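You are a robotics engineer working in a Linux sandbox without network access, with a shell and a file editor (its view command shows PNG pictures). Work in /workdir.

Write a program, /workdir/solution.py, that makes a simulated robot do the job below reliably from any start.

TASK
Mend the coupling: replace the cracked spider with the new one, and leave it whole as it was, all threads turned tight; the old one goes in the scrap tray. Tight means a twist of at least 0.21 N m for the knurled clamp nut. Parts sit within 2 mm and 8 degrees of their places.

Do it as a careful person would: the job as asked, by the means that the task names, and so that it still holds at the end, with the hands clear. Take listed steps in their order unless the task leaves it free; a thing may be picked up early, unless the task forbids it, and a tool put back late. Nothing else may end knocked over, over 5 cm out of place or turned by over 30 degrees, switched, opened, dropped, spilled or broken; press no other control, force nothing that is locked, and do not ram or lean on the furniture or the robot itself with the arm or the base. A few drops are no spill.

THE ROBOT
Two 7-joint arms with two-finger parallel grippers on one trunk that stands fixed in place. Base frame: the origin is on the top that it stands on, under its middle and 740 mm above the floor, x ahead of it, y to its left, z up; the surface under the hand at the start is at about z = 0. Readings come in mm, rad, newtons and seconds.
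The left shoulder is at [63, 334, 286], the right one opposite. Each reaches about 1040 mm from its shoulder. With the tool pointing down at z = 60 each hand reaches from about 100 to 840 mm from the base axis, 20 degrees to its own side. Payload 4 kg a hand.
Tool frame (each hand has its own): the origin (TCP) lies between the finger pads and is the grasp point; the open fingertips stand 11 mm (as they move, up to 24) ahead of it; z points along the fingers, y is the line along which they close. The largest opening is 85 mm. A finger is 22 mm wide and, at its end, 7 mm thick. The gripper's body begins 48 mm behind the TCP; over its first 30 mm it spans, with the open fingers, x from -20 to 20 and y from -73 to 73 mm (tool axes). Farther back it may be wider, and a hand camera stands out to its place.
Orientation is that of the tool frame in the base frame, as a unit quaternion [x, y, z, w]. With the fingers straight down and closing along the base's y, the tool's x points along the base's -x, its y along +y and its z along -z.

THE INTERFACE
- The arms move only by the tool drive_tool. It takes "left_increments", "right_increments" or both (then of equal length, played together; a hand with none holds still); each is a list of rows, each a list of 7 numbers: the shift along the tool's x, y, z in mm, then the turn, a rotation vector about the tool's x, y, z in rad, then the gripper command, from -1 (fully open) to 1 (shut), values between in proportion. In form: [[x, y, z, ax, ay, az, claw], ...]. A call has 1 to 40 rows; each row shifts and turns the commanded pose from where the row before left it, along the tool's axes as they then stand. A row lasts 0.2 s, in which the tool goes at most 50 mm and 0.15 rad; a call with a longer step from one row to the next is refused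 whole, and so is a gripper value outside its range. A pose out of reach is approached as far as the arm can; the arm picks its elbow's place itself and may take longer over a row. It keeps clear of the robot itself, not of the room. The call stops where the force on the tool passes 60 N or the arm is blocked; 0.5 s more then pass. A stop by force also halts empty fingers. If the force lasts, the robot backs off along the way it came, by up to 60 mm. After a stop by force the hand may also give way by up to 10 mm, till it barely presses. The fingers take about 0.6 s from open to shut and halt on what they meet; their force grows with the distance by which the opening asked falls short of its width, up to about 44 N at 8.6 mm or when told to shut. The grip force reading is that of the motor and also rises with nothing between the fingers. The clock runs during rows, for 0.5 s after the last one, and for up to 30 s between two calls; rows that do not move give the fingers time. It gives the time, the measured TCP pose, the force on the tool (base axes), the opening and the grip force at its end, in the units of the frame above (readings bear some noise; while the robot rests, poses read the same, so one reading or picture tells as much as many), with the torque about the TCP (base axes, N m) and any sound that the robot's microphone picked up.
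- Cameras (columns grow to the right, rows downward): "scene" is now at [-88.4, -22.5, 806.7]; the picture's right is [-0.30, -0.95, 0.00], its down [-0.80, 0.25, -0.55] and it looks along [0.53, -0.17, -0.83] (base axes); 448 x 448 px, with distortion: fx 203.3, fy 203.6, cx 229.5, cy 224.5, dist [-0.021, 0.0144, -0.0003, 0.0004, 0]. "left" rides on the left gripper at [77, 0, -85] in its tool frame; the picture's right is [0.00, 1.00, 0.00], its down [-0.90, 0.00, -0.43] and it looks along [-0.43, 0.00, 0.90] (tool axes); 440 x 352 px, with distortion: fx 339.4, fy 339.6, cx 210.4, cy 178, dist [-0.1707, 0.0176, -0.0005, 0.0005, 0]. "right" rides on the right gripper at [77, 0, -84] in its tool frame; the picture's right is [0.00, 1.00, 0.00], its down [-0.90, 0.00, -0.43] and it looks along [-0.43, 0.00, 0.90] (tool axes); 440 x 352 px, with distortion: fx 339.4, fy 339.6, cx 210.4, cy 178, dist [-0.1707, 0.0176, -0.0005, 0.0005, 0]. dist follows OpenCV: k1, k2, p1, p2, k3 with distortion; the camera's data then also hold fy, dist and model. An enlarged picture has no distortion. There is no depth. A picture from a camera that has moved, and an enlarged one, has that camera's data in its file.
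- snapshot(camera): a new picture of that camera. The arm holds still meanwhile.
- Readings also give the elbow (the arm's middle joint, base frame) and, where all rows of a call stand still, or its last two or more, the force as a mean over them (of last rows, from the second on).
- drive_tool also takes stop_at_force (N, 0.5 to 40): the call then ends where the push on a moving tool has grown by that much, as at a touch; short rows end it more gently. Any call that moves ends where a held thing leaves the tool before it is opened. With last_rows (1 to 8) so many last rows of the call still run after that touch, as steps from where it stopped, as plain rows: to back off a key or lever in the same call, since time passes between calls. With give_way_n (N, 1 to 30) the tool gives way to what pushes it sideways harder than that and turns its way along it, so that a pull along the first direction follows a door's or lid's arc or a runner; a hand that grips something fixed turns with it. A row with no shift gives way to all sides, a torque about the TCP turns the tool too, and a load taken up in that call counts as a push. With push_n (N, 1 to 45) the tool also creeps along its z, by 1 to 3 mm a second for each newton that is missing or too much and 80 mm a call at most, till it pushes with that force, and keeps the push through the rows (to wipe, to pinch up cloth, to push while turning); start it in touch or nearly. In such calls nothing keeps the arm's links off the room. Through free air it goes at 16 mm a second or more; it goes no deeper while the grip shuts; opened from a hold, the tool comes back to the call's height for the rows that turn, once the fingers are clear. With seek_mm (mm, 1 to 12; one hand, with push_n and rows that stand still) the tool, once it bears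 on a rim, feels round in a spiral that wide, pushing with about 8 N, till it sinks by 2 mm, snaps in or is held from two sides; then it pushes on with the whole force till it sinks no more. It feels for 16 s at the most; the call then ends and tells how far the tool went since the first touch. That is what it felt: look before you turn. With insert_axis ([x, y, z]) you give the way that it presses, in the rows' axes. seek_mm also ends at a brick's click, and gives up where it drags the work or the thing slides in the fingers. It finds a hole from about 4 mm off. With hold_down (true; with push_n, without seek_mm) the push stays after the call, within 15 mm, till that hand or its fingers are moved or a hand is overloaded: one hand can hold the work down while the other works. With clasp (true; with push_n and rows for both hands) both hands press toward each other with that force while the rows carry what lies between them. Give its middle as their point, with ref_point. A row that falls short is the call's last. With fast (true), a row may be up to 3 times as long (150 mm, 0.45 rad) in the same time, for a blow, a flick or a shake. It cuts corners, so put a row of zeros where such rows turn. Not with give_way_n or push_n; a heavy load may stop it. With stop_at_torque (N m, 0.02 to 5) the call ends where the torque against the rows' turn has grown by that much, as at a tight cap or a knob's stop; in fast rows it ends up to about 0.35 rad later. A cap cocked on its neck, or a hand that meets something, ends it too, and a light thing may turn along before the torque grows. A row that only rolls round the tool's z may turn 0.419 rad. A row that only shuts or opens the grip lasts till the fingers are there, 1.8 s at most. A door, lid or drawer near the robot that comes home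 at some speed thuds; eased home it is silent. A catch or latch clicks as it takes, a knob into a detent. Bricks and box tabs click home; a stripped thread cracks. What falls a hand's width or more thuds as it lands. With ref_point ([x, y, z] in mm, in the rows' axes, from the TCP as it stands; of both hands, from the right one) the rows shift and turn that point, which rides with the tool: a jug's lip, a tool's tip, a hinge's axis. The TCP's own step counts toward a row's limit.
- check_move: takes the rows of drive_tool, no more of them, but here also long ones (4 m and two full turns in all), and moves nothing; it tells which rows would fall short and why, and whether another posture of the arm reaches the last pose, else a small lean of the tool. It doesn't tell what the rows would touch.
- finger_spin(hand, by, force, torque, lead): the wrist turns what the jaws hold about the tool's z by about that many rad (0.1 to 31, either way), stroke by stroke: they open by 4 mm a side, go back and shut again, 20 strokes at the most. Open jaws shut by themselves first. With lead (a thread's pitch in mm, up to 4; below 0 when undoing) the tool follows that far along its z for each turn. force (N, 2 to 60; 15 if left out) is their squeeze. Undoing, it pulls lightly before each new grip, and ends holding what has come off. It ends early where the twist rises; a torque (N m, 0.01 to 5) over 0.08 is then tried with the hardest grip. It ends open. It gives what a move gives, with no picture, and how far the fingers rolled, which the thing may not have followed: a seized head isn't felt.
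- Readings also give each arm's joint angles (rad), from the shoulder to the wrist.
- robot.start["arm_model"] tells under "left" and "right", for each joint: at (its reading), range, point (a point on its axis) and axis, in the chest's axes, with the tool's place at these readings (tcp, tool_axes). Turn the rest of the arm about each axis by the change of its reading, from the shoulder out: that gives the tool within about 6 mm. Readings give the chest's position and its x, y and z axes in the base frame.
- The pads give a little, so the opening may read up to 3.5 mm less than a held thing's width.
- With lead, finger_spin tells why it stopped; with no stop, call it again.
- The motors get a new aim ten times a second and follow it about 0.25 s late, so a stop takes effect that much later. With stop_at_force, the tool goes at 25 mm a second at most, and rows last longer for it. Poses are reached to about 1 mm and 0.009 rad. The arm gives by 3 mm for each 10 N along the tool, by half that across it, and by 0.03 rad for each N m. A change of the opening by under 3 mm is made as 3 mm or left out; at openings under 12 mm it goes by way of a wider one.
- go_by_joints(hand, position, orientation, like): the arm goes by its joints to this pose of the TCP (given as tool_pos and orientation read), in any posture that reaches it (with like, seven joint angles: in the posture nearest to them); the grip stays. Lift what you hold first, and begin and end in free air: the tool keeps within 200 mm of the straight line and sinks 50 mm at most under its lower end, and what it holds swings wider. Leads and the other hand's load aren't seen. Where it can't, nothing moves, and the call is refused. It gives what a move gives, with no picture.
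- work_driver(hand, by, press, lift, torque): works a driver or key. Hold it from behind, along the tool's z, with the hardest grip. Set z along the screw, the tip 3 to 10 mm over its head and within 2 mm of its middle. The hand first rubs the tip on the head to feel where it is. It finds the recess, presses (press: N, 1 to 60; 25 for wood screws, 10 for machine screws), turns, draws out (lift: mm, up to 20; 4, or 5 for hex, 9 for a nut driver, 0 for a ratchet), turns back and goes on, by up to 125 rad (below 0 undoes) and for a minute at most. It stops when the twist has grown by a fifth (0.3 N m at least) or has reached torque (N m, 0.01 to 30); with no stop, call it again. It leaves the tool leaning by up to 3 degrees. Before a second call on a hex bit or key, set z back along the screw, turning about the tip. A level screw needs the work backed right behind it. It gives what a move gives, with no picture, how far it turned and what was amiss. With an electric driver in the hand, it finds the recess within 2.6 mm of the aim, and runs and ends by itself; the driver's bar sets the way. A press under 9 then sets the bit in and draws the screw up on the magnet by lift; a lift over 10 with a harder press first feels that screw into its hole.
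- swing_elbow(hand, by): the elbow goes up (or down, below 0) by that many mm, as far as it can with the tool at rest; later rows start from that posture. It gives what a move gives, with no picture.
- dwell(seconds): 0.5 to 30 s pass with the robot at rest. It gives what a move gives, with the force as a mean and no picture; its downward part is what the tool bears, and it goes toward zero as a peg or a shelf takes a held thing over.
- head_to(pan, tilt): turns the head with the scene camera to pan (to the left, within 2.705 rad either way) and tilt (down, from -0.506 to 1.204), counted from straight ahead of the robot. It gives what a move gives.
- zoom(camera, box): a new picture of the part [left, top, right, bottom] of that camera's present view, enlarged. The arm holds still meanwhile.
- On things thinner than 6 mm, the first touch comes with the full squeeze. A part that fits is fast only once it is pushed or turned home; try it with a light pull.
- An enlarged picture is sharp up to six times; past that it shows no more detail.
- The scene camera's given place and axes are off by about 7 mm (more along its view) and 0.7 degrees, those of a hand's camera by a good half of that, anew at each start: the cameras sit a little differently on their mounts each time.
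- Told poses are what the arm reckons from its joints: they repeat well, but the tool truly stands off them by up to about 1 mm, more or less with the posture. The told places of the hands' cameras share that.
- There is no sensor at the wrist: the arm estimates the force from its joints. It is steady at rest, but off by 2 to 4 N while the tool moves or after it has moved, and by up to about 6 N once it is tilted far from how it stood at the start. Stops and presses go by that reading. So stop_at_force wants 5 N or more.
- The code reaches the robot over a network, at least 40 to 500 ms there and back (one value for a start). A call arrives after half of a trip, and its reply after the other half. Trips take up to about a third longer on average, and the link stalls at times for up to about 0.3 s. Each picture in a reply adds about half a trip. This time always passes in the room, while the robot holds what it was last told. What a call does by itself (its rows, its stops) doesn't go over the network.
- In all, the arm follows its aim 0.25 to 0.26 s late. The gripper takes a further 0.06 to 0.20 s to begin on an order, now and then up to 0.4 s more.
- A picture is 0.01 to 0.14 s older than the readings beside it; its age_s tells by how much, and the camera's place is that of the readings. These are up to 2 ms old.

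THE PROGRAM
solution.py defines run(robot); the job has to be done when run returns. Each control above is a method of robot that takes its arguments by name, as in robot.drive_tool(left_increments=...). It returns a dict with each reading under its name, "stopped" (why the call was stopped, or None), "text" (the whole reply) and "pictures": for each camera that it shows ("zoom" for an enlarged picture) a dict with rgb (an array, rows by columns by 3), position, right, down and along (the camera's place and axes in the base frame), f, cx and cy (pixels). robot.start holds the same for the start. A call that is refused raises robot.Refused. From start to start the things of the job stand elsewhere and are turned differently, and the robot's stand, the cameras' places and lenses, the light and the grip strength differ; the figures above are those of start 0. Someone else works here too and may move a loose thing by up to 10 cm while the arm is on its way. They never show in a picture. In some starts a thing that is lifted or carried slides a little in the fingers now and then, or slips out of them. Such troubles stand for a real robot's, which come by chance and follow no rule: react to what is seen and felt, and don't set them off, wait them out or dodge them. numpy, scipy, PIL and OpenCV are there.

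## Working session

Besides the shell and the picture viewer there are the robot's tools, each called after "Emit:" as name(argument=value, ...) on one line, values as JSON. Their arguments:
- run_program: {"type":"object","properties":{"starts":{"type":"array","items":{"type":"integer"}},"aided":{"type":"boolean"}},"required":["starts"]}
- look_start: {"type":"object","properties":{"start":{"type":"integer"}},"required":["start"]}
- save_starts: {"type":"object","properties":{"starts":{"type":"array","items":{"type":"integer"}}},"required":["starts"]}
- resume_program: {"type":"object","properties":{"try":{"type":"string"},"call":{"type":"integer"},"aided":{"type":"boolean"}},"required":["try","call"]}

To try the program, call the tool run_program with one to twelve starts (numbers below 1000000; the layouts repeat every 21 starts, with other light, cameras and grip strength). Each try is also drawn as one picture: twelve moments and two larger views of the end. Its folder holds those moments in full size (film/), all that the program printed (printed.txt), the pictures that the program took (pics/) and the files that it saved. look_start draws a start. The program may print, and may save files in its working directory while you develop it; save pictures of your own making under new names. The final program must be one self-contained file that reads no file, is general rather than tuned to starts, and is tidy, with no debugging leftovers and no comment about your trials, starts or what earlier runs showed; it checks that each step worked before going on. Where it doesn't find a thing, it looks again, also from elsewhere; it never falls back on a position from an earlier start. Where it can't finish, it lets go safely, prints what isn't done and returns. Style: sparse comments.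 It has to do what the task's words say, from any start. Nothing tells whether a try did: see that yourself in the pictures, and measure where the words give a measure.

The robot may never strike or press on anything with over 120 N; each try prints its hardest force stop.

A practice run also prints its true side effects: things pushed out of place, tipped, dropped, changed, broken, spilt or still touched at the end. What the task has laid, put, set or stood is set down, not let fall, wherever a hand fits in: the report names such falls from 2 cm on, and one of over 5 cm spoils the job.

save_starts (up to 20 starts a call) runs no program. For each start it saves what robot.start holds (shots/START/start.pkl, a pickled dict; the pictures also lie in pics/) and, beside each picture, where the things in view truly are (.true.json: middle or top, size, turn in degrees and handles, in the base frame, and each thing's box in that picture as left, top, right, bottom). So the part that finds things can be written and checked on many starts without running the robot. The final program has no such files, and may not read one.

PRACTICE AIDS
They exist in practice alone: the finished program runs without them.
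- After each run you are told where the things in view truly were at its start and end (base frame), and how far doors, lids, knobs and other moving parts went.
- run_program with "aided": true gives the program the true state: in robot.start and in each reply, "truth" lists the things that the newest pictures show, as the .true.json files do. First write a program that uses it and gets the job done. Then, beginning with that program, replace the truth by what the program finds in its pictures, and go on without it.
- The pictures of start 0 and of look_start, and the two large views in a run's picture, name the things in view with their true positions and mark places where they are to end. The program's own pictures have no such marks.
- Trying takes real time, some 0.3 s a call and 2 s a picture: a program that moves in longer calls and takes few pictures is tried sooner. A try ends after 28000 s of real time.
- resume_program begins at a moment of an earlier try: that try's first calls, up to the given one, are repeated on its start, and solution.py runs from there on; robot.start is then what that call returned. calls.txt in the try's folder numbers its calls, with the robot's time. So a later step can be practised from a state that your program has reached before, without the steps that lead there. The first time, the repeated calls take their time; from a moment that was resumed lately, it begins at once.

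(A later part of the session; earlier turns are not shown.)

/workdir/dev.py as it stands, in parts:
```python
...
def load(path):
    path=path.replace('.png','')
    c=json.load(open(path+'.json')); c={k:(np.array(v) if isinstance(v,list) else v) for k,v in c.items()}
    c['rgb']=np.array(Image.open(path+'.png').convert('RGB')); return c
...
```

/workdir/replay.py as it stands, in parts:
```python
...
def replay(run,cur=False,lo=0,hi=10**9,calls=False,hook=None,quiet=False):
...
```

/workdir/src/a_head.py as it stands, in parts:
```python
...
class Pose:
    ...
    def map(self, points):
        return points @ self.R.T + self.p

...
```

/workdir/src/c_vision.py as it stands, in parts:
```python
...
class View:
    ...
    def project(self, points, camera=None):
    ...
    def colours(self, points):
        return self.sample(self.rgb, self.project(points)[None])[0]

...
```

```bash
cd /workdir && timeout 550 python3 replay.py 015_start15 0 260 2>&1 | grep -v 'rated nut' | sed -n '1,140p' | cut -c1-220 | tail -90
```

```text
114   237 fetch cracked spider right
114   237 pick cracked spider right
115     0   best_grasp -> (right, [ 299.9 -156.6   76.6] y-98.4 t0.0, 56.00)
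118     0   refine cracked spider -> ([ 299.8 -156.6   54. ] y-68.4 t0.0, 0.80) TRUE [300.0, -156.0, 62.0] y-98.0 t0
118     0   rated lower hub -> ([ 299.7 -156.6    0. ] y-98.4 t0.0, 0.75) TRUE [300.0, -156.0, 52.0] y-98.0 t0
118     0 close_in right cracked spider [ 299.8 -156.6   76.6] y-98.4 t0.0 56.00
121   246 lift right
123   251 find_tray right
126     0   sightings scrap tray -> ([ 441.  -365.7    0. ] y89.8 t0.0) TRUE [440.0, -365.0, 13.0] y-90.0 t0
126     0 set_down right ((0, [ 441.  -365.7    4. ])) _
129     0   measure cracked spider -> ([ 440.5 -365.8   43.4] y-149.9 t0.7, 0.96) TRUE [441.0, -366.0, 52.0] y-180.0 t0
129     0   grip [  0.4  -0.  -23.4] y29.9 t0.6
136     0   measure cracked spider -> ([ 441.1 -365.9    3.7] y-150.2 t0.4, 0.96) TRUE [442.0, -366.0, 12.0] y180.0 t0
136     0 put_on new spider
136     0 fetch new spider right
136     0 pick new spider right
136     0 find new spider
142     0   sightings new spider -> ([ 158.6 -309.3   14. ] y40.3 t0.0) TRUE [158.0, -310.0, 16.0] y-167.0 t18
143   282 calibrate left
145     0   rated lower hub -> ([ 302.  -162.1   -6.1] y21.3 t0.0, 0.92) TRUE [300.0, -156.0, 52.0] y-98.0 t0
145     0   rated lower hub -> ([ 294.6 -155.5    0.3] y68.8 t0.0, 0.27) TRUE [300.0, -156.0, 52.0] y-98.0 t0
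145     0   rated lower hub -> ([ 291.9 -168.5   -4.6] y21.1 t0.0, 0.18) TRUE [300.0, -156.0, 52.0] y-98.0 t0
147     0   rated lower hub -> ([ 306.5 -155.2   -6.3] y21.6 t0.0, 0.83) TRUE [300.0, -156.0, 52.0] y-98.0 t0
147     0   rated lower hub -> ([ 298.7 -161.8    1.3] y30.4 t0.0, 0.26) TRUE [300.0, -156.0, 52.0] y-98.0 t0
147     0   rated lower hub -> ([ 314.1 -162.    -0.7] y116.0 t0.0, 0.19) TRUE [300.0, -156.0, 52.0] y-98.0 t0
149     0   rated lower hub -> ([ 300.2 -149.7   -6.4] y21.5 t0.0, 0.87) TRUE [300.0, -156.0, 52.0] y-98.0 t0
149     0   rated lower hub -> ([ 304.8 -162.3    1.7] y4.6 t0.0, 0.19) TRUE [300.0, -156.0, 52.0] y-98.0 t0
149     0   rated lower hub -> ([ 308.1 -153.3   -5.4] y0.6 t0.0, 0.24) TRUE [300.0, -156.0, 52.0] y-98.0 t0
151     0   rated lower hub -> ([ 294.5 -155.1   -6. ] y21.5 t0.0, 0.92) TRUE [300.0, -156.0, 52.0] y-98.0 t0
151     0   rated lower hub -> ([ 305.4 -152.8    4. ] y76.0 t0.0, 0.14) TRUE [300.0, -156.0, 52.0] y-98.0 t0
151     0   rated lower hub -> ([ 300.9 -144.6    1.6] y45.1 t0.0, 0.17) TRUE [300.0, -156.0, 52.0] y-98.0 t0
153     0   rated lower hub -> ([ 296.2 -151.5   -6.3] y21.3 t0.0, 0.90) TRUE [300.0, -156.0, 52.0] y-98.0 t0
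153     0   rated lower hub -> ([ 307.4 -147.6   -2.5] y36.6 t0.0, 0.18) TRUE [300.0, -156.0, 52.0] y-98.0 t0
153     0   rated lower hub -> ([ 302.2 -141.1    5.2] y97.5 t0.0, 0.20) TRUE [300.0, -156.0, 52.0] y-98.0 t0
153     0   fit_camera lower hub -> ([ 4.9 -0.  -7.1] y-0.3 t0.1, [ 300.4 -156.     0. ] y21.8 t0.0, 0.80) TRUE [300.0, -156.0, 52.0] y-98.0 t0
154     0     check: left hand would fall short: row 3, 4, 5 (row 3: the arm would meet the other arm; short by 8.0 mm and 0.017 rad; no clear posture reaches the last pose from here; it does
155     0     check: left hand would fall short: row 3, 4, 5 (row 3: the arm would meet the other arm; short by 6.0 mm and 0.0 rad; no clear posture reaches the last pose from here; it does w
156     0     check: left hand would fall short: row 3, 4, 5 (row 3: the arm would meet the other arm; short by 9.0 mm and 0.017 rad; no clear posture reaches the last pose from here; it does
157     0     check: left hand would fall short: row 4, 5 (row 4: the arm would meet the other arm; short by 18.0 mm and 0.035 rad; no clear posture reaches the last pose from here; it does w
162     0   sightings new spider -> ([ 158.5 -309.    14. ] y40.3 t0.0) TRUE [158.0, -310.0, 16.0] y-167.0 t18
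165     0   sightings new spider -> ([ 158.6 -309.5   14. ] y39.9 t0.0) TRUE [158.0, -310.0, 16.0] y-167.0 t18
168     0   sightings new spider -> () TRUE [158.0, -310.0, 16.0] y-167.0 t18
171     0   sightings new spider -> () TRUE [158.0, -310.0, 16.0] y-167.0 t18
174     0   sightings new spider -> () TRUE [158.0, -310.0, 16.0] y-167.0 t18
177     0   sightings new spider -> () TRUE [158.0, -310.0, 16.0] y-167.0 t18
180     0   sightings new spider -> () TRUE [158.0, -310.0, 16.0] y-167.0 t18
183     0   sightings new spider -> () TRUE [158.0, -310.0, 16.0] y-167.0 t18
186     0   sightings new spider -> () TRUE [158.0, -310.0, 16.0] y-167.0 t18
189     0   sightings new spider -> () TRUE [158.0, -310.0, 16.0] y-167.0 t18
192     0   sightings new spider -> () TRUE [158.0, -310.0, 16.0] y-167.0 t18
192     0 !!! TROUBLE in find: the new spider is not to be seen
Trouble: the new spider is not to be seen.
192     0 recover _
192     0 put_on new spider
192     0 fetch new spider right
192     0 pick new spider right
192     0 find new spider
197     0   sightings new spider -> ([ 159.1 -309.5   14. ] y41.8 t0.0) TRUE [158.0, -310.0, 16.0] y-167.0 t18
199     0     check: left hand would fall short: row 13, 14, 15 (row 13: the arm would meet the other arm; short by 4.0 mm and 0.0 rad; no clear posture reaches the last pose from here; it do
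200     0     check: left hand would fall short: row 14, 15 (row 14: the arm would meet the other arm; short by 24.0 mm and 0.017 rad; no clear posture reaches the last pose from here; it doe
201     0     check: left hand would fall short: row 14, 15 (row 14: the arm would meet the other arm; short by 27.0 mm and 0.017 rad; no clear posture reaches the last pose from here; it doe
202     0     check: left hand would fall short: row 14, 15 (row 14: the arm would meet the other arm; short by 9.0 mm and 0.0 rad; no clear posture reaches the last pose from here; it does w
206     0   sightings new spider -> ([ 158.6 -309.1   14. ] y40.6 t0.0) TRUE [158.0, -310.0, 16.0] y-167.0 t18
209     0   sightings new spider -> ([ 158.7 -309.1   14. ] y40.7 t0.0) TRUE [158.0, -310.0, 16.0] y-167.0 t18
212     0   sightings new spider -> () TRUE [158.0, -310.0, 16.0] y-167.0 t18
215     0   sightings new spider -> () TRUE [158.0, -310.0, 16.0] y-167.0 t18
218     0   sightings new spider -> () TRUE [158.0, -310.0, 16.0] y-167.0 t18
221     0   sightings new spider -> () TRUE [158.0, -310.0, 16.0] y-167.0 t18
224     0   sightings new spider -> () TRUE [158.0, -310.0, 16.0] y-167.0 t18
227     0   sightings new spider -> () TRUE [158.0, -310.0, 16.0] y-167.0 t18
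230     0   sightings new spider -> () TRUE [158.0, -310.0, 16.0] y-167.0 t18
233     0   sightings new spider -> () TRUE [158.0, -310.0, 16.0] y-167.0 t18
236     0   sightings new spider -> () TRUE [158.0, -310.0, 16.0] y-167.0 t18
236     0 !!! TROUBLE in find: the new spider is not to be seen
Trouble: the new spider is not to be seen.
236     0 recover _
236     0 put_on new spider
236     0 fetch new spider right
236     0 pick new spider right
236     0 find new spider
241     0   sightings new spider -> ([ 155.4 -310.4    0. ] y41.0 t0.0) TRUE [158.0, -310.0, 16.0] y-167.0 t18
246     0   sightings new spider -> ([ 158.6 -309.1   14. ] y40.6 t0.0) TRUE [158.0, -310.0, 16.0] y-167.0 t18
248     0     check: left hand would fall short: row 13, 14, 15 (row 13: the arm would meet the other arm; short by 4.0 mm and 0.0 rad; no clear posture reaches the last pose from here; it do
249     0     check: left hand would fall short: row 14, 15 (row 14: the arm would meet the other arm; short by 25.0 mm and 0.017 rad; no clear posture reaches the last pose from here; it doe
250     0     check: left hand would fall short: row 13, 14, 15 (row 13: the arm would meet the other arm; short by 6.0 mm and 0.0 rad; no clear posture reaches the last pose from here; it do
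251     0     check: left hand would fall short: row 14, 15 (row 14: the arm would meet the other arm; short by 9.0 mm and 0.0 rad; no clear posture reaches the last pose from here; it does w
254     0   sightings new spider -> ([ 158.7 -309.    14. ] y40.8 t0.0) TRUE [158.0, -310.0, 16.0] y-167.0 t18
257     0   sightings new spider -> () TRUE [158.0, -310.0, 16.0] y-167.0 t18
260     0   sightings new spider -> () TRUE [158.0, -310.0, 16.0] y-167.0 t18
end
```

```bash
cd /workdir && timeout 570 python3 replay.py 015_start14 230 480 2>&1 | grep -v 'rated nut' | cut -c1-220 | head -130
```

```text
232   483 check_seat left new spider
235     0   measure new spider -> ([ 125.8 -143.7   53.8] y-120.0 t0.4, 0.81) TRUE [126.0, -143.0, 62.0] y-150.0 t0
235     0 put_on hub
235     0 fetch hub left
235     0 pick hub left
236     0   best_grasp -> (left, [ 266.  -189.    46.6] y-165.0 t0.0, 42.00)
239     0   measure hub -> ([ 267.4 -189.7    0.7] y-74.7 t0.6, 0.90) TRUE [267.0, -189.0, 18.0] y-74.0 t0
239     0 close_in left hub [ 267.4 -189.2   47.2] y-164.7 t0.6 42.00
242   501 lift left
244   504 slide_on left (0.00) 57.00
246   509 !!! TROUBLE in slide_on: the hub slipped out of the fingers
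Trouble: the hub slipped out of the fingers.
246   509 recover _
247   512 put_on hub
247   512 fetch hub left
247   512 pick hub left
247   512 find hub
252     0   measure hub -> ([  76.9 -387.5   31.3] y-6.5 t97.9, 0.14)
255     0   measure hub -> ([  86.  -380.3   38.1] y6.6 t126.1, 0.12)
258     0   measure hub -> ([ 245.2 -463.4   36.6] y13.5 t114.2, 0.43)
261     0   measure hub -> ([ 227.8 -462.2   26.9] y-46.7 t89.4, 0.38)
264     0   measure hub -> ([ 207.3 -579.8    0.7] y1.5 t1.6, 0.01)
267     0   measure hub -> ([ 210.9 -576.3    2.7] y42.1 t4.1, 0.02)
270     0   measure hub -> ([  75.7 -544.5    1.9] y-22.7 t4.4, 0.00)
273     0   measure hub -> ([  73.9 -543.6    1.5] y-6.5 t3.4, 0.01)
276     0   sightings hub -> ([ 367.9 -205.1   34.8] y97.1 t180.0)
279     0   measure hub -> ([ 367.6 -204.4   34.9] y-50.7 t179.7, 0.90)
282     0   measure hub -> ([ 367.6 -204.    35.5] y149.0 t179.2, 0.95)
284     0   best_grasp -> (left, [ 362.6 -208.9   27.5] y43.9 t35.0, 54.00)
287     0   measure hub -> ([ 367.6 -204.6   35.2] y44.8 t179.8, 0.75)
287     0 close_in left hub [ 362.6 -209.3   27.1] y43.3 t35.2 54.00
290   657 lift left
291   659     l n3 d[-17.3   0.  -24.5] r0.00 -> [ 363.6 -209.4   56.2] F[ 0.  -0.9 -0.2] T0.29 w0.0 stopped in row 3 (left hand): the held thing left the tool; the commanded p 
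291   659 !!! TROUBLE in lift: the hub slipped out of the fingers
Trouble: the hub slipped out of the fingers.
291   659 recover _
293   666 put_on hub
293   666 fetch hub left
293   666 pick hub left
293   666 find hub
298     0   sightings hub -> ([ 367.1 -204.3   34.8] y180.0 t180.0, [ 468.1 -145.3   48.8] y-82.9 t180.0, [ 463.8 -332.2   48.8] y93.6 t180.0) TRUE [367.0, -204.0, 18.0] y45.0 t180
301     0   measure hub -> ([ 367.1 -204.6   35. ] y-43.5 t179.6, 0.88) TRUE [367.0, -204.0, 18.0] y45.0 t180
304     0   measure hub -> ([ 366.9 -204.4   35.5] y149.1 t179.2, 0.92) TRUE [367.0, -204.0, 18.0] y45.0 t180
306     0   best_grasp -> (left, [ 361.1 -207.9   27.4] y30.5 t35.0, 54.00)
309     0   measure hub -> ([ 367.1 -204.8   35.1] y-86.9 t179.8, 0.71) TRUE [367.0, -204.0, 18.0] y45.0 t180
309     0 close_in left hub [ 361.2 -208.2   27.1] y30.0 t35.0 54.00
312   718 lift left
314   721 set_aside left left
314   721 set_down left ((28.49, [ 266. -189.    0.]), (39.89, [377. -57.   0.]), (47.57, [149.  63.   0.])) _
317     0   measure hub -> ([389.5 -46.1  72. ] y-31.8 t113.9, 0.79) TRUE [377.0, -57.0, 65.0] y79.0 t114
317     0   grip [10.2 -0.6  2.1] y-77.3 t145.1
323   736 pick hub left
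324     0   best_grasp -> (left, [358.7 -75.1  30. ] y44.6 t35.0, 42.00)
327     0   measure hub -> ([376.6 -56.8  12.7] y-9.4 t27.4, 0.48) TRUE [379.0, -59.0, 26.0] y89.0 t114
327     0 find hub
332     0   measure hub -> ([391.1 -49.   33.9] y-42.7 t113.7, 0.84) TRUE [379.0, -59.0, 26.0] y89.0 t114
335     0   measure hub -> ([390.8 -48.6  34. ] y-42.1 t114.1, 0.89) TRUE [379.0, -59.0, 26.0] y89.0 t114
337     0   best_grasp -> (left, [359.6 -76.3  30.5] y41.6 t35.0, 42.00)
339     0   measure hub -> ([384.9 -55.2  17.6] y-59.3 t27.3, 0.44) TRUE [379.0, -59.0, 26.0] y89.0 t114
339     0 find hub
344     0   measure hub -> ([391.2 -48.8  33.8] y-42.7 t113.7, 0.85) TRUE [379.0, -59.0, 26.0] y89.0 t114
347     0   measure hub -> ([390.7 -48.6  34. ] y-42.1 t114.1, 0.88) TRUE [379.0, -59.0, 26.0] y89.0 t114
349     0   best_grasp -> (left, [359.6 -76.2  30.5] y41.6 t35.0, 42.00)
351     0   measure hub -> ([384.3 -70.8  17.7] y-90.4 t49.7, 0.39) TRUE [379.0, -59.0, 26.0] y89.0 t114
351     0 find hub
356     0   measure hub -> ([390.9 -48.8  33.6] y-42.7 t113.7, 0.84) TRUE [379.0, -59.0, 26.0] y89.0 t114
359     0   measure hub -> ([390.9 -48.4  34.2] y-42.1 t114.1, 0.89) TRUE [379.0, -59.0, 26.0] y89.0 t114
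361     0   best_grasp -> (left, [359.8 -76.   30.7] y41.6 t35.0, 42.00)
363     0   measure hub -> ([380.7 -55.1  10.6] y-38.5 t26.6, 0.46) TRUE [379.0, -59.0, 26.0] y89.0 t114
363     0 find hub
368     0   measure hub -> ([391.1 -49.   33.6] y-42.8 t113.7, 0.84) TRUE [379.0, -59.0, 26.0] y89.0 t114
371     0   measure hub -> ([390.7 -48.4  34.2] y-42.1 t114.1, 0.89) TRUE [379.0, -59.0, 26.0] y89.0 t114
373     0   best_grasp -> (left, [359.5 -76.   30.7] y41.6 t35.0, 42.00)
375     0   measure hub -> ([393.7 -51.1  12.6] y-61.3 t27.5, 0.47) TRUE [379.0, -59.0, 26.0] y89.0 t114
375     0 find hub
380     0   measure hub -> ([391.1 -48.9  33.7] y-42.7 t113.7, 0.85) TRUE [379.0, -59.0, 26.0] y89.0 t114
383     0   measure hub -> ([390.7 -48.6  34. ] y-42.1 t114.1, 0.89) TRUE [379.0, -59.0, 26.0] y89.0 t114
385     0   best_grasp -> (left, [359.5 -76.2  30.5] y41.5 t35.0, 42.00)
387     0   measure hub -> ([386.  -50.9  15.3] y-96.9 t28.5, 0.43) TRUE [379.0, -59.0, 26.0] y89.0 t114
387     0 find hub
392     0   measure hub -> ([391.2 -48.9  33.7] y-42.6 t113.8, 0.85) TRUE [379.0, -59.0, 26.0] y89.0 t114
395     0   measure hub -> ([391.  -48.4  34.2] y-42.2 t114.1, 0.88) TRUE [379.0, -59.0, 26.0] y89.0 t114
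397     0   best_grasp -> (left, [359.8 -76.1  30.7] y41.5 t35.0, 42.00)
399     0   measure hub -> ([388.5 -53.6  14.9] y-65.8 t30.4, 0.43) TRUE [379.0, -59.0, 26.0] y89.0 t114
399     0 find hub
404     0   measure hub -> ([391.  -49.   33.7] y-42.6 t113.7, 0.84) TRUE [379.0, -59.0, 26.0] y89.0 t114
407     0   measure hub -> ([390.9 -48.4  33.9] y-42.0 t114.2, 0.89) TRUE [379.0, -59.0, 26.0] y89.0 t114
409     0   best_grasp -> (left, [359.7 -76.   30.4] y41.6 t35.0, 42.00)
411     0   measure hub -> ([386.7 -51.6  15.3] y-98.5 t28.2, 0.47) TRUE [379.0, -59.0, 26.0] y89.0 t114
411     0 find hub
416     0   measure hub -> ([391.  -49.   33.7] y-42.7 t113.7, 0.85) TRUE [379.0, -59.0, 26.0] y89.0 t114
419     0   measure hub -> ([390.8 -48.5  34. ] y-42.1 t114.1, 0.89) TRUE [379.0, -59.0, 26.0] y89.0 t114
421     0   best_grasp -> (left, [359.6 -76.1  30.5] y41.6 t35.0, 42.00)
423     0   measure hub -> ([393.6 -50.7  12.7] y-58.8 t26.9, 0.47) TRUE [379.0, -59.0, 26.0] y89.0 t114
423     0 !!! TROUBLE in pick: the hub could not be taken
Trouble: the hub could not be taken.
423     0 recover _
424  1092 put_on hub
424  1092 fetch hub left
424  1092 pick hub left
424  1092 find hub
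429     0   measure hub -> ([391.1 -49.2  33.7] y-42.7 t113.7, 0.83) TRUE [379.0, -59.0, 26.0] y89.0 t114
432     0   measure hub -> ([390.9 -48.4  33.9] y-42.1 t114.1, 0.89) TRUE [379.0, -59.0, 26.0] y89.0 t114
434     0   best_grasp -> (left, [359.7 -76.   30.4] y41.5 t35.0, 42.00)
436     0   measure hub -> ([401.2 -30.9  40.3] y-32.0 t148.3, 0.46) TRUE [379.0, -59.0, 26.0] y89.0 t114
436     0 find hub
441     0   measure hub -> ([391.1 -48.9  33.6] y-42.8 t113.7, 0.83) TRUE [379.0, -59.0, 26.0] y89.0 t114
444     0   measure hub -> ([390.8 -48.2  34.1] y-42.1 t114.1, 0.88) TRUE [379.0, -59.0, 26.0] y89.0 t114
446     0   best_grasp -> (left, [359.6 -75.9  30.5] y41.6 t35.0, 42.00)
448     0   measure hub -> ([393.3 -51.   12.3] y-62.3 t27.6, 0.48) TRUE [379.0, -59.0, 26.0] y89.0 t114
448     0 find hub
453     0   measure hub -> ([391.  -49.   33.8] y-42.8 t113.7, 0.84) TRUE [379.0, -59.0, 26.0] y89.0 t114
456     0   measure hub -> ([391.  -48.4  33.9] y-42.2 t114.1, 0.90) TRUE [379.0, -59.0, 26.0] y89.0 t114
458     0   best_grasp -> (left, [359.8 -76.   30.5] y41.5 t35.0, 42.00)
460     0   measure hub -> ([377.  -57.1  12.8] y-0.3 t28.7, 0.49) TRUE [379.0, -59.0, 26.0] y89.0 t114
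460     0 find hub
465     0   measure hub -> ([391.  -48.9  33.5] y-42.5 t113.7, 0.85) TRUE [379.0, -59.0, 26.0] y89.0 t114
468     0   measure hub -> ([391.  -48.4  34.2] y-42.1 t114.1, 0.88) TRUE [379.0, -59.0, 26.0] y89.0 t114
470     0   best_grasp -> (left, [359.9 -76.   30.7] y41.6 t35.0, 42.00)
472     0   measure hub -> ([392.4 -52.5  14.6] y-65.3 t33.4, 0.43) TRUE [379.0, -59.0, 26.0] y89.0 t114
472     0 find hub
477     0   measure hub -> ([391.1 -49.1  33.7] y-42.7 t113.7, 0.84) TRUE [379.0, -59.0, 26.0] y89.0 t114
480     0   measure hub -> ([390.9 -48.4  33.9] y-42.1 t114.1, 0.89) TRUE [379.0, -59.0, 26.0] y89.0 t114
end
```

```bash
cd /workdir && cat /tmp/pics.py; python3 /tmp/pics.py 3 1 015_start14:327 015_start14:339 015_start14:335 && ls runs/015_start14 | head -20
```

```text
import gzip,pickle,sys,numpy as np,cv2
from PIL import Image
def pic(run,n,cache={}):
    if run not in cache: cache[run]=pickle.load(gzip.open(f'/workdir/runs/{run}/rec.pkl.gz'))
    return list(cache[run][n][2]['pictures'].values())[-1]
def tile(ims,cols,out='/tmp/m.png',scale=1):
    h=max(i.shape[0] for i in ims);w=max(i.shape[1] for i in ims);M=np.zeros((h*((len(ims)+cols-1)//cols),w*cols,3),np.uint8)
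    for k,i in enumerate(ims): M[(k//cols)*h:(k//cols)*h+i.shape[0],(k%cols)*w:(k%cols)*w+i.shape[1]]=i
    Image.fromarray(cv2.resize(M,None,fx=scale,fy=scale,interpolation=cv2.INTER_AREA)).save(out)
if __name__=='__main__':
    ims=[]
    for a in sys.argv[3:]:
        run,n=a.split(':'); im=np.array(pic(run,int(n))['rgb'],np.uint8).copy(); cv2.putText(im,a,(3,14),0,0.45,(0,255,255),1); ims.append(im)
    tile(ims,int(sys.argv[1]),scale=float(sys.argv[2]))
calls.txt
film
film.png
pics
printed.txt
rec.pkl.gz
solution.py
```

View /tmp/m.png

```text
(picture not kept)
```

```bash
cd /workdir && timeout 570 python3 replay.py 015_start10 230 480 2>&1 | grep -v 'rated nut' | cut -c1-220 | head -90
```

```text
Trouble: the hub slipped out of the fingers.
230     0   sightings hub -> ([535.1 213.3  34.8] y90.0 t180.0, [500.3 102.9   0. ] y61.0 t0.0, [530.1 243.5  48.8] y0.0 t180.0) TRUE [535.0, 212.0, 18.0] y22.0 t180
231   544 calibrate left
233     0   rated new spider -> ([345.1  94.   66. ] y35.3 t0.0, 0.80) TRUE [347.0, 98.0, 62.0] y5.0 t0
233     0   rated new spider -> ([341.9  91.   55.5] y51.3 t0.0, 0.24) TRUE [347.0, 98.0, 62.0] y5.0 t0
233     0   rated new spider -> ([354.3  97.1  54.6] y36.6 t0.0, 0.36) TRUE [347.0, 98.0, 62.0] y5.0 t0
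235     0   rated new spider -> ([351.6  95.1  66. ] y35.3 t0.0, 0.84) TRUE [347.0, 98.0, 62.0] y5.0 t0
235     0   rated new spider -> ([351.4  95.1  50.1] y35.4 t0.0, 0.30) TRUE [347.0, 98.0, 62.0] y5.0 t0
235     0   rated new spider -> ([357.2 105.1  53.6] y50.3 t0.0, 0.24) TRUE [347.0, 98.0, 62.0] y5.0 t0
237     0   rated new spider -> ([351.1 101.2  66.2] y35.3 t0.0, 0.80) TRUE [347.0, 98.0, 62.0] y5.0 t0
237     0   rated new spider -> ([352.3 100.6  53.9] y36.3 t0.0, 0.26) TRUE [347.0, 98.0, 62.0] y5.0 t0
237     0   rated new spider -> ([339.2 102.9  55.5] y35.4 t0.0, 0.32) TRUE [347.0, 98.0, 62.0] y5.0 t0
239     0   rated new spider -> ([345.  102.1  66.4] y35.4 t0.0, 0.77) TRUE [347.0, 98.0, 62.0] y5.0 t0
239     0   rated new spider -> ([341.9 102.5  47.8] y18.9 t0.0, 0.21) TRUE [347.0, 98.0, 62.0] y5.0 t0
239     0   rated new spider -> ([350.4  94.9  55.7] y51.2 t0.0, 0.24) TRUE [347.0, 98.0, 62.0] y5.0 t0
241     0   rated new spider -> ([347.8 103.1  66.8] y35.3 t0.0, 0.79) TRUE [347.0, 98.0, 62.0] y5.0 t0
241     0   rated new spider -> ([337.   95.7  52.4] y54.9 t0.0, 0.18) TRUE [347.0, 98.0, 62.0] y5.0 t0
241     0   rated new spider -> ([347.4 102.9  43.8] y32.3 t0.0, 0.22) TRUE [347.0, 98.0, 62.0] y5.0 t0
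241     0   fit_camera new spider -> ([ 2.6 -1.5 12.3] y0.1 t0.4, [347.7  98.1  54. ] y35.3 t0.0, 0.77) TRUE [347.0, 98.0, 62.0] y5.0 t0
245     0   measure hub -> ([515.  106.   31.5] y1.3 t104.8, 0.00) TRUE [535.0, 212.0, 18.0] y22.0 t180
248     0   measure hub -> ([515.7 102.9  31.4] y105.3 t104.6, 0.61) TRUE [535.0, 212.0, 18.0] y22.0 t180
251     0   measure hub -> ([514.8 103.6  31.5] y100.1 t104.9, 0.00) TRUE [535.0, 212.0, 18.0] y22.0 t180
254     0   measure hub -> ([515.5 103.   31.5] y105.1 t104.9, 0.61) TRUE [535.0, 212.0, 18.0] y22.0 t180
254     0 !!! TROUBLE in pick: the hub lies out of reach
Trouble: the hub lies out of reach.
254     0 recover _
255   612 put_on hub
255   612 fetch hub right
255   612 pick hub right
255   612 find hub
260     0   measure hub -> ([405.9 122.3  32.6] y-53.0 t109.7, 0.55) TRUE [535.0, 212.0, 18.0] y22.0 t180
263     0   measure hub -> ([393.1 104.9  26.2] y-9.8 t76.3, 0.45) TRUE [535.0, 212.0, 18.0] y22.0 t180
267     0   measure hub -> ([  42.8 -486.4   23.7] y2.5 t71.7, 0.43) TRUE [535.0, 212.0, 18.0] y22.0 t180
270     0   measure hub -> ([  65.5 -489.5   30. ] y-36.1 t69.3, 0.67) TRUE [535.0, 212.0, 18.0] y22.0 t180
273     0   measure hub -> ([  48.  -445.3   35.6] y-17.1 t121.2, 0.00) TRUE [535.0, 212.0, 18.0] y22.0 t180
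276     0   measure hub -> ([  61.5 -457.    38.3] y-49.9 t88.1, 0.44) TRUE [535.0, 212.0, 18.0] y22.0 t180
279     0   measure hub -> ([ 219.7 -573.6   34.8] y-23.2 t106.0, 0.58) TRUE [535.0, 212.0, 18.0] y22.0 t180
282     0   measure hub -> ([ 197.6 -572.2   27.8] y42.2 t87.2, 0.61) TRUE [535.0, 212.0, 18.0] y22.0 t180
285     0   measure hub -> ([ 187.1 -555.4   32.6] y61.8 t107.2, 0.63) TRUE [535.0, 212.0, 18.0] y22.0 t180
288     0   measure hub -> ([ 219.7 -576.4   37.5] y-48.4 t101.6, 0.44) TRUE [535.0, 212.0, 18.0] y22.0 t180
292     0   sightings hub -> ([532.6 219.8  34.8] y-172.9 t180.0, [510.8 117.7  34.8] y0.0 t180.0, [602.3 183.2  34.8] y0.0 t180.0) TRUE [533.0, 219.0, 18.0] y22.0 t180
296     0   measure hub -> ([479.4 121.8  21.9] y-53.9 t47.6, 0.47) TRUE [533.0, 219.0, 18.0] y22.0 t180
299     0   measure hub -> ([479.3 121.9  21.9] y57.3 t47.5, 0.44) TRUE [533.0, 219.0, 18.0] y22.0 t180
304     0   sightings hub -> ([532.  221.6  34.8] y-104.0 t180.0, [494.1 123.8  14. ] y79.0 t0.0, [497.9 172.4  48.8] y-63.4 t180.0) TRUE [533.0, 219.0, 18.0] y22.0 t180
307     0   measure hub -> ([506.3 143.1  71.9] y90.0 t106.6, 0.55) TRUE [533.0, 219.0, 18.0] y22.0 t180
310     0   measure hub -> ([506.1 144.4  72.4] y86.1 t106.5, 0.59) TRUE [533.0, 219.0, 18.0] y22.0 t180
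313     0   measure hub -> ([509.5 160.6  63.1] y-22.2 t105.7, 0.59) TRUE [533.0, 219.0, 18.0] y22.0 t180
316     0   measure hub -> ([517.9 175.7  41.8] y100.7 t87.5, 0.56) TRUE [533.0, 219.0, 18.0] y22.0 t180
319     0   sightings hub -> ([513.2 -60.2  48.8] y-90.0 t180.0, [498.3  26.9  14. ] y116.6 t0.0) TRUE [533.0, 219.0, 18.0] y22.0 t180
322     0   measure hub -> ([512.9  33.9  59.6] y138.8 t105.9, 0.55) TRUE [533.0, 219.0, 18.0] y22.0 t180
325     0   measure hub -> ([511.5  21.   36.7] y165.6 t84.4, 0.57) TRUE [533.0, 219.0, 18.0] y22.0 t180
329     0   sightings hub -> ([534.  291.3  14. ] y30.9 t0.0, [271.1 308.8  14. ] y23.4 t0.0) TRUE [533.0, 219.0, 18.0] y22.0 t180
332     0   measure hub -> ([288.9 314.3  50.6] y-29.8 t125.8, 0.33) TRUE [533.0, 219.0, 18.0] y22.0 t180
335     0   measure hub -> ([273.9 298.   40.8] y-21.8 t148.5, 0.31) TRUE [533.0, 219.0, 18.0] y22.0 t180
339     0   sightings hub -> ([259.8 112.6   0. ] y49.6 t0.0, [243.4  87.3  48.8] y82.9 t180.0, [297.4 210.8  34.8] y90.0 t180.0) TRUE [533.0, 219.0, 18.0] y22.0 t180
342     0   measure hub -> ([253.5 101.1  43.5] y4.3 t99.8, 0.53) TRUE [533.0, 219.0, 18.0] y22.0 t180
345     0   measure hub -> ([244.9 121.2  28. ] y49.6 t67.2, 0.49) TRUE [533.0, 219.0, 18.0] y22.0 t180
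348     0   measure hub -> ([252.2  92.8  61.6] y-145.4 t98.7, 0.56) TRUE [533.0, 219.0, 18.0] y22.0 t180
351     0   measure hub -> ([232.4 111.6  41.6] y-127.4 t66.3, 0.47) TRUE [533.0, 219.0, 18.0] y22.0 t180
354     0   measure hub -> ([299.7 247.2  34.8] y113.6 t95.0, 0.50) TRUE [533.0, 219.0, 18.0] y22.0 t180
357     0   measure hub -> ([289.1 198.8  29.7] y165.5 t98.7, 0.00) TRUE [533.0, 219.0, 18.0] y22.0 t180
360     0   sightings hub -> () TRUE [533.0, 219.0, 18.0] y22.0 t180
363     0   sightings hub -> ([268.4 312.3   0. ] y16.3 t0.0) TRUE [533.0, 219.0, 18.0] y22.0 t180
367     0   measure hub -> ([269.1 317.8  38.1] y-39.8 t167.8, 0.00) TRUE [533.0, 219.0, 18.0] y22.0 t180
370     0   measure hub -> ([264.4 299.   35.2] y51.1 t178.0, 0.45) TRUE [533.0, 219.0, 18.0] y22.0 t180
374     0   sightings hub -> ([ 506.5 -202.2    0. ] y119.6 t0.0) TRUE [533.0, 219.0, 18.0] y22.0 t180
378     0   sightings hub -> ([373.2 553.9  34.8] y95.4 t180.0, [293.9 463.8  34.8] y-90.0 t180.0, [481.3 586.5  14. ] y6.5 t0.0) TRUE [533.0, 219.0, 18.0] y22.0 t180
381     0   measure hub -> ([376.4 559.2   0.1] y-22.3 t0.4, 0.40) TRUE [533.0, 219.0, 18.0] y22.0 t180
384     0   measure hub -> ([378.2 545.   12.5] y170.9 t38.4, 0.00) TRUE [533.0, 219.0, 18.0] y22.0 t180
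387     0   measure hub -> ([297.6 484.2  26. ] y-37.9 t85.7, 0.41) TRUE [533.0, 219.0, 18.0] y22.0 t180
390     0   measure hub -> ([297.1 434.9  34.3] y133.2 t117.4, 0.00) TRUE [533.0, 219.0, 18.0] y22.0 t180
393     0   measure hub -> ([467.9 576.7  49.4] y-23.3 t101.9, 0.60) TRUE [533.0, 219.0, 18.0] y22.0 t180
396     0   measure hub -> ([492.5 592.1  33.8] y-24.5 t104.0, 0.59) TRUE [533.0, 219.0, 18.0] y22.0 t180
399     0   sightings hub -> ([  88.3 -323.3   34.8] y90.0 t180.0) TRUE [551.0, 199.0, 21.0] y-8.0 t180
403     0   sightings hub -> ([280.1 473.1  14. ] y119.4 t0.0) TRUE [551.0, 199.0, 21.0] y-8.0 t180
406     0   measure hub -> ([280.  447.3  36.9] y136.4 t81.3, 0.38) TRUE [551.0, 199.0, 21.0] y-8.0 t180
409     0   measure hub -> ([277.6 448.6  52.6] y153.8 t119.3, 0.46) TRUE [551.0, 199.0, 21.0] y-8.0 t180
409     0 !!! TROUBLE in find: the hub is not to be seen
Trouble: the hub is not to be seen.
409     0 recover _
410  1169 put_on hub
410  1169 fetch hub right
410  1169 pick hub right
410  1169 find hub
415     0   measure hub -> ([399.2 104.9  32.6] y6.5 t109.6, 0.47) TRUE [551.0, 199.0, 21.0] y-8.0 t180
418     0   measure hub -> ([400.5 127.5  35.5] y-59.7 t76.2, 0.46) TRUE [551.0, 199.0, 21.0] y-8.0 t180
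421     0   sightings hub -> ([548.  194.3   0. ] y104.9 t0.0, [488.   -4.5  34.8] y153.4 t180.0, [521.2 208.8  14. ] y35.0 t0.0) TRUE [551.0, 199.0, 21.0] y-8.0 t180
425     0   measure hub -> ([495.4  23.8  50.7] y149.7 t89.8, 0.53) TRUE [551.0, 199.0, 21.0] y-8.0 t180
428     0   measure hub -> ([479.5 -23.9  26.9] y109.6 t90.0, 0.00) TRUE [551.0, 199.0, 21.0] y-8.0 t180
433     0   sightings hub -> ([532.  186.4  14. ] y23.1 t0.0, [507.9 200.   14. ] y80.0 t0.0, [476.   -7.9   0. ] y-3.1 t0.0) TRUE [551.0, 199.0, 21.0] y-8.0 t180
```

```bash
cd /workdir && ls runs | tail -12 && cat > /tmp/t14.py <<'E'
import sys; sys.path.insert(0,'/workdir')
import replay, numpy as np, pickle
got=[]
def hook(G,n,name,a,r,log):
    if name=='measure' and n in (327,339):
        view,part,guess=a
        pose,s=G['fit']([view],part,guess,G['FREE'],(3,2,1.4,0.9,0.6))
        col=view.colours(pose.map(part.core))
        print(n,'guess',guess.p,np.degrees(guess.tilt),'fit',pose.p,np.degrees(pose.tilt),'edges',round(s,2),'colour',part.colour(col).mean(),np.round(G['hsv'](col)[2][::4],2).tolist())
replay.replay('015_start14',hi=340,hook=hook,quiet=True)
E
timeout 550 python3 /tmp/t14.py
```

```text
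014_start34
014_start39
015_start10
015_start14
015_start15
015_start18
015_start22
015_start25
015_start26
015_start29
015_start34
015_start39
Trouble: the hub slipped out of the fingers.
Trouble: the hub slipped out of the fingers.
327 guess [388.4 -45.8  33.4] 114.0103400107647 fit [390.4 -48.8  33.1] 113.2151879171086 edges 0.57 colour 0.21875 [0.25999999046325684, 0.20999999344348907, 0.25, 0.27000001072883606, 0.1899999976158142, 0.20000000298023224, 0.550000011920929, 0.47999998927116394]
339 guess [390.8 -48.6  34. ] 114.12052792767643 fit [390.5 -48.8  33.1] 113.3144127060989 edges 0.71 colour 0.21875 [0.2800000011920929, 0.20999999344348907, 0.25999999046325684, 0.30000001192092896, 0.20999999344348907, 0.20999999344348907, 0.47999998927116394, 1.0]
```

```bash
cd /workdir && cat > /tmp/t10.py <<'E'
import gzip,pickle,numpy as np
log=pickle.load(gzip.open('/workdir/runs/015_start10/rec.pkl.gz'))
last={}
for n,(name,k,r) in enumerate(log):
    for t in r.get('truth',[]):
        if 'leaflet' in t['name'] or 'upper' in t['name']:
            c=np.array(t['centre'])
            if t['name'] in last and np.linalg.norm(c-last[t['name']][1])>2 and n>205:
                print(n,t['name'],last[t['name']],'->',c, r['left_tool_pos'], r['right_tool_pos'])
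            last[t['name']]=(n,c)
    if r.get('stopped') and n>205: print(n,r['stopped'][:100])
for t in log[0][2]['truth']: print(t['name'],t.get('centre'),t.get('size'),t.get('yaw'))
E
python3 /tmp/t10.py | cut -c1-200
```

```text
217 upper coupling hub (176, array([527., 198.,  23.])) -> [535. 212.  18.] [380.1, 505.2, 330.3] [533.1, -167.5, 237.0]
217 coupling leaflet (176, array([553., -52., 133.])) -> [557. -19. 133.] [380.1, 505.2, 330.3] [533.1, -167.5, 237.0]
217 limiter leaflet (176, array([559., 436., 133.])) -> [559. 443. 133.] [380.1, 505.2, 330.3] [533.1, -167.5, 237.0]
229 coupling leaflet (225, array([557., -19., 133.])) -> [578. -33. 133.] [380.1, 505.2, 330.3] [369.2, 197.4, 258.8]
290 upper coupling hub (289, array([535., 212.,  18.])) -> [533. 219.  18.] [379.7, 504.6, 330.8] [562.8, -61.8, 243.0]
290 coupling leaflet (264, array([578., -32., 133.])) -> [585. -11. 133.] [379.7, 504.6, 330.8] [562.8, -61.8, 243.0]
290 limiter leaflet (289, array([559., 443., 133.])) -> [559. 450. 133.] [379.7, 504.6, 330.8] [562.8, -61.8, 243.0]
295 coupling leaflet (292, array([585., -11., 133.])) -> [590. -11. 133.] [379.8, 504.5, 330.8] [511.0, 117.8, 150.8]
398 upper coupling hub (397, array([533., 219.,  18.])) -> [551. 199.  21.] [188.1, -273.7, 259.7] [379.3, -505.5, 330.2]
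398 coupling leaflet (374, array([590., -11., 133.])) -> [ 564. -198.  133.] [188.1, -273.7, 259.7] [379.3, -505.5, 330.2]
401 limiter leaflet (397, array([559., 450., 133.])) -> [597. 406. 133.] [269.0, 494.7, 260.4] [379.4, -505.4, 330.2]
713 coupling leaflet (705, array([ 564., -198.,  133.])) -> [ 567. -196.  133.] [379.6, 504.9, 330.4] [537.5, -15.2, 250.6]
coupling stand [347.0, 98.0, 52.0] [150.0, 110.0, 103.0] -115.0
new spider [352.0, -166.0, 20.0] [54.0, 56.0, 16.0] -39.0
upper coupling hub [347.0, 98.0, 74.0] [54.0, 54.0, 35.0] -55.0
knurled clamp nut [347.0, 98.0, 100.0] [32.0, 32.0, 17.0] -115.0
cracked spider [347.0, 98.0, 62.0] [54.0, 56.0, 16.0] -115.0
scrap None [134.0, 104.0] -105.0
coupling leaflet [552.0, -51.0, 133.0] [420.0, 193.0, 265.0] -93.0
parts board [346.0, -137.0, 10.0] [180.0, 160.0, 20.0] -90.0
limiter stand [270.0, 310.0, 40.0] [150.0, 110.0, 79.0] -90.0
limiter leaflet [559.0, 435.0, 133.0] [420.0, 193.0, 265.0] -90.0
pressure plate [375.0, 470.0, 27.0] [44.0, 44.0, 6.0] -55.0
scrap tray [172.0, 86.0, 13.0] [140.0, 110.0, 25.0] -105.0
plate sprocket [285.0, 470.0, 27.0] [59.0, 58.0, 6.0] -90.0
```

View /workdir/runs/015_start10/film.png

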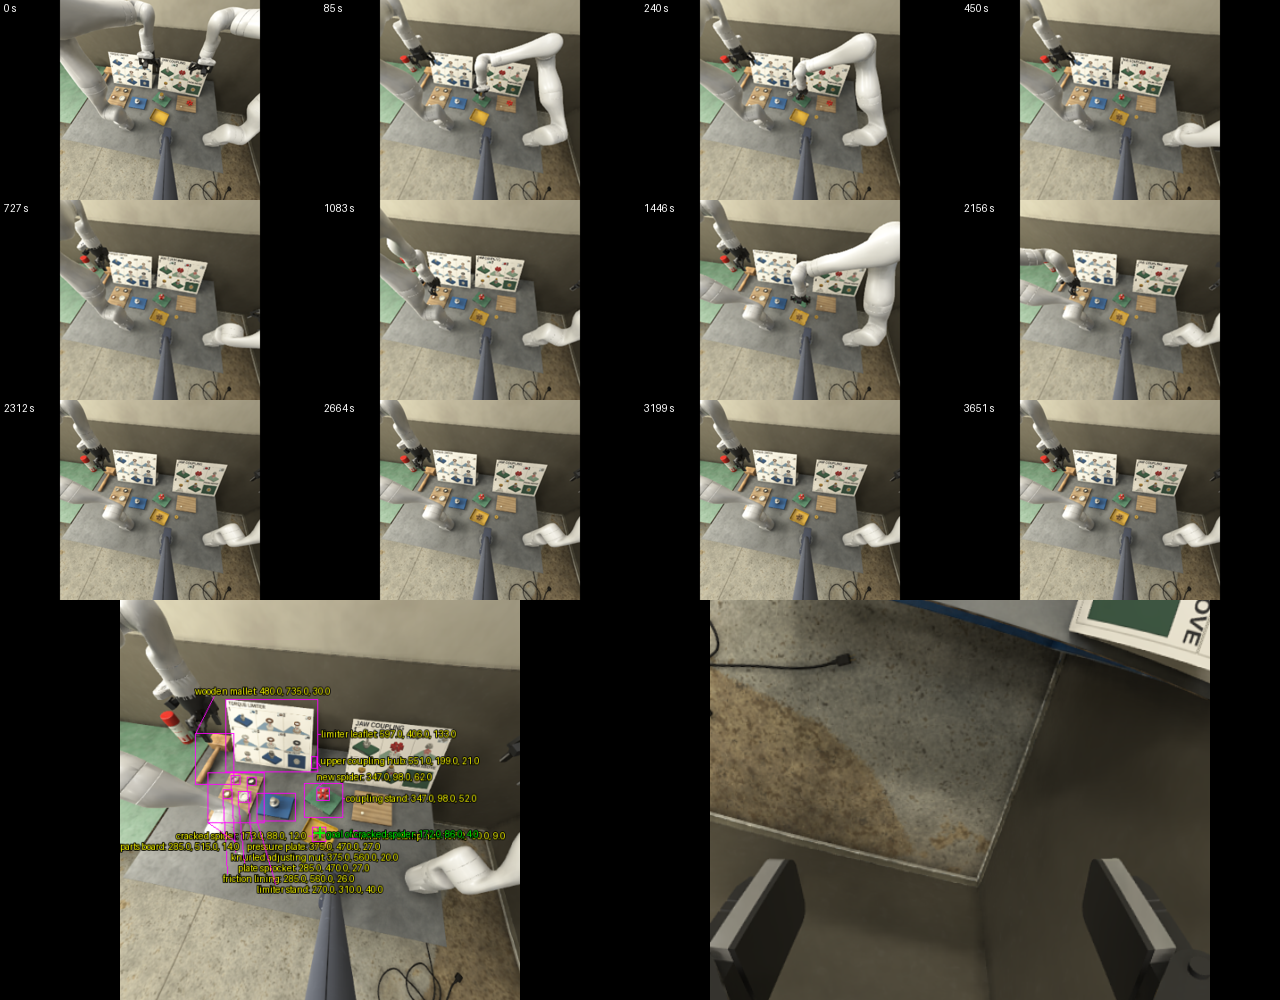

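```bash
cd /workdir && cat > /tmp/t10b.py <<'E'
import sys; sys.path.insert(0,'/workdir')
import replay, numpy as np, cv2
from PIL import Image
G,log=replay.replay('015_start10',hi=40,quiet=True)
job=G['_job']; print('back',job.top.back,job.head_error)
for n in range(1,12): print(n,log[n][0],log[n][1].get('camera'))
n=[n for n in range(1,12) if log[n][1].get('camera')=='scene'][0]
pic=log[n][2]['pictures']['scene']
v=G['View'](pic); v.camera=G['Pose'](v.told.p+job.head_error,v.told.R)
im=cv2.resize(np.uint8(pic['rgb']),None,fx=3,fy=3,interpolation=cv2.INTER_CUBIC)
for x,z,c in [(455,0,(255,0,0)),(480,0,(255,128,0)),(520,265,(0,255,0)),(550,265,(0,255,255)),(580,265,(0,0,255))]:
    p=v.project(np.array([[x,y,z] for y in np.arange(-260,650,10)],float))
    for q in p: cv2.circle(im,tuple(int(t) for t in (q+0.5)*3),1,c,-1)
Image.fromarray(im[150:750,150:1200]).save('/tmp/m.png')
for n in range(208,218):
    r=log[n][2]; print(n,log[n][0],r.get('right_tool_pos'),r.get('right_orientation'),r.get('right_force'))
E
timeout 550 python3 /tmp/t10b.py
```

```text
back 458.0 [ 4.2 -5.3  0. ]
1 drive_tool None
2 go_by_joints None
3 drive_tool None
4 go_by_joints None
5 snapshot scene
6 check_move None
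7 drive_tool None
8 snapshot right
9 drive_tool None
10 zoom right
11 drive_tool None
208 drive_tool [51.9, -514.1, 150.7] [0.973, -0.22, -0.014, -0.073] [-0.9, 2.1, 0.4]
209 zoom None None None
210 check_move None None None
211 drive_tool [35.8, -525.0, 150.0] [-0.66, 0.748, 0.052, 0.055] [-0.7, 1.1, 1.5]
212 zoom None None None
213 check_move None None None
214 drive_tool [18.3, -536.9, 150.6] [0.469, 0.883, 0.0, 0.0] [-0.9, 0.0, 1.5]
215 zoom None None None
216 check_move None None None
217 drive_tool [533.1, -167.5, 237.0] [-0.551, 0.834, 0.0, -0.001] [-1.2, 1.4, -0.8]
```

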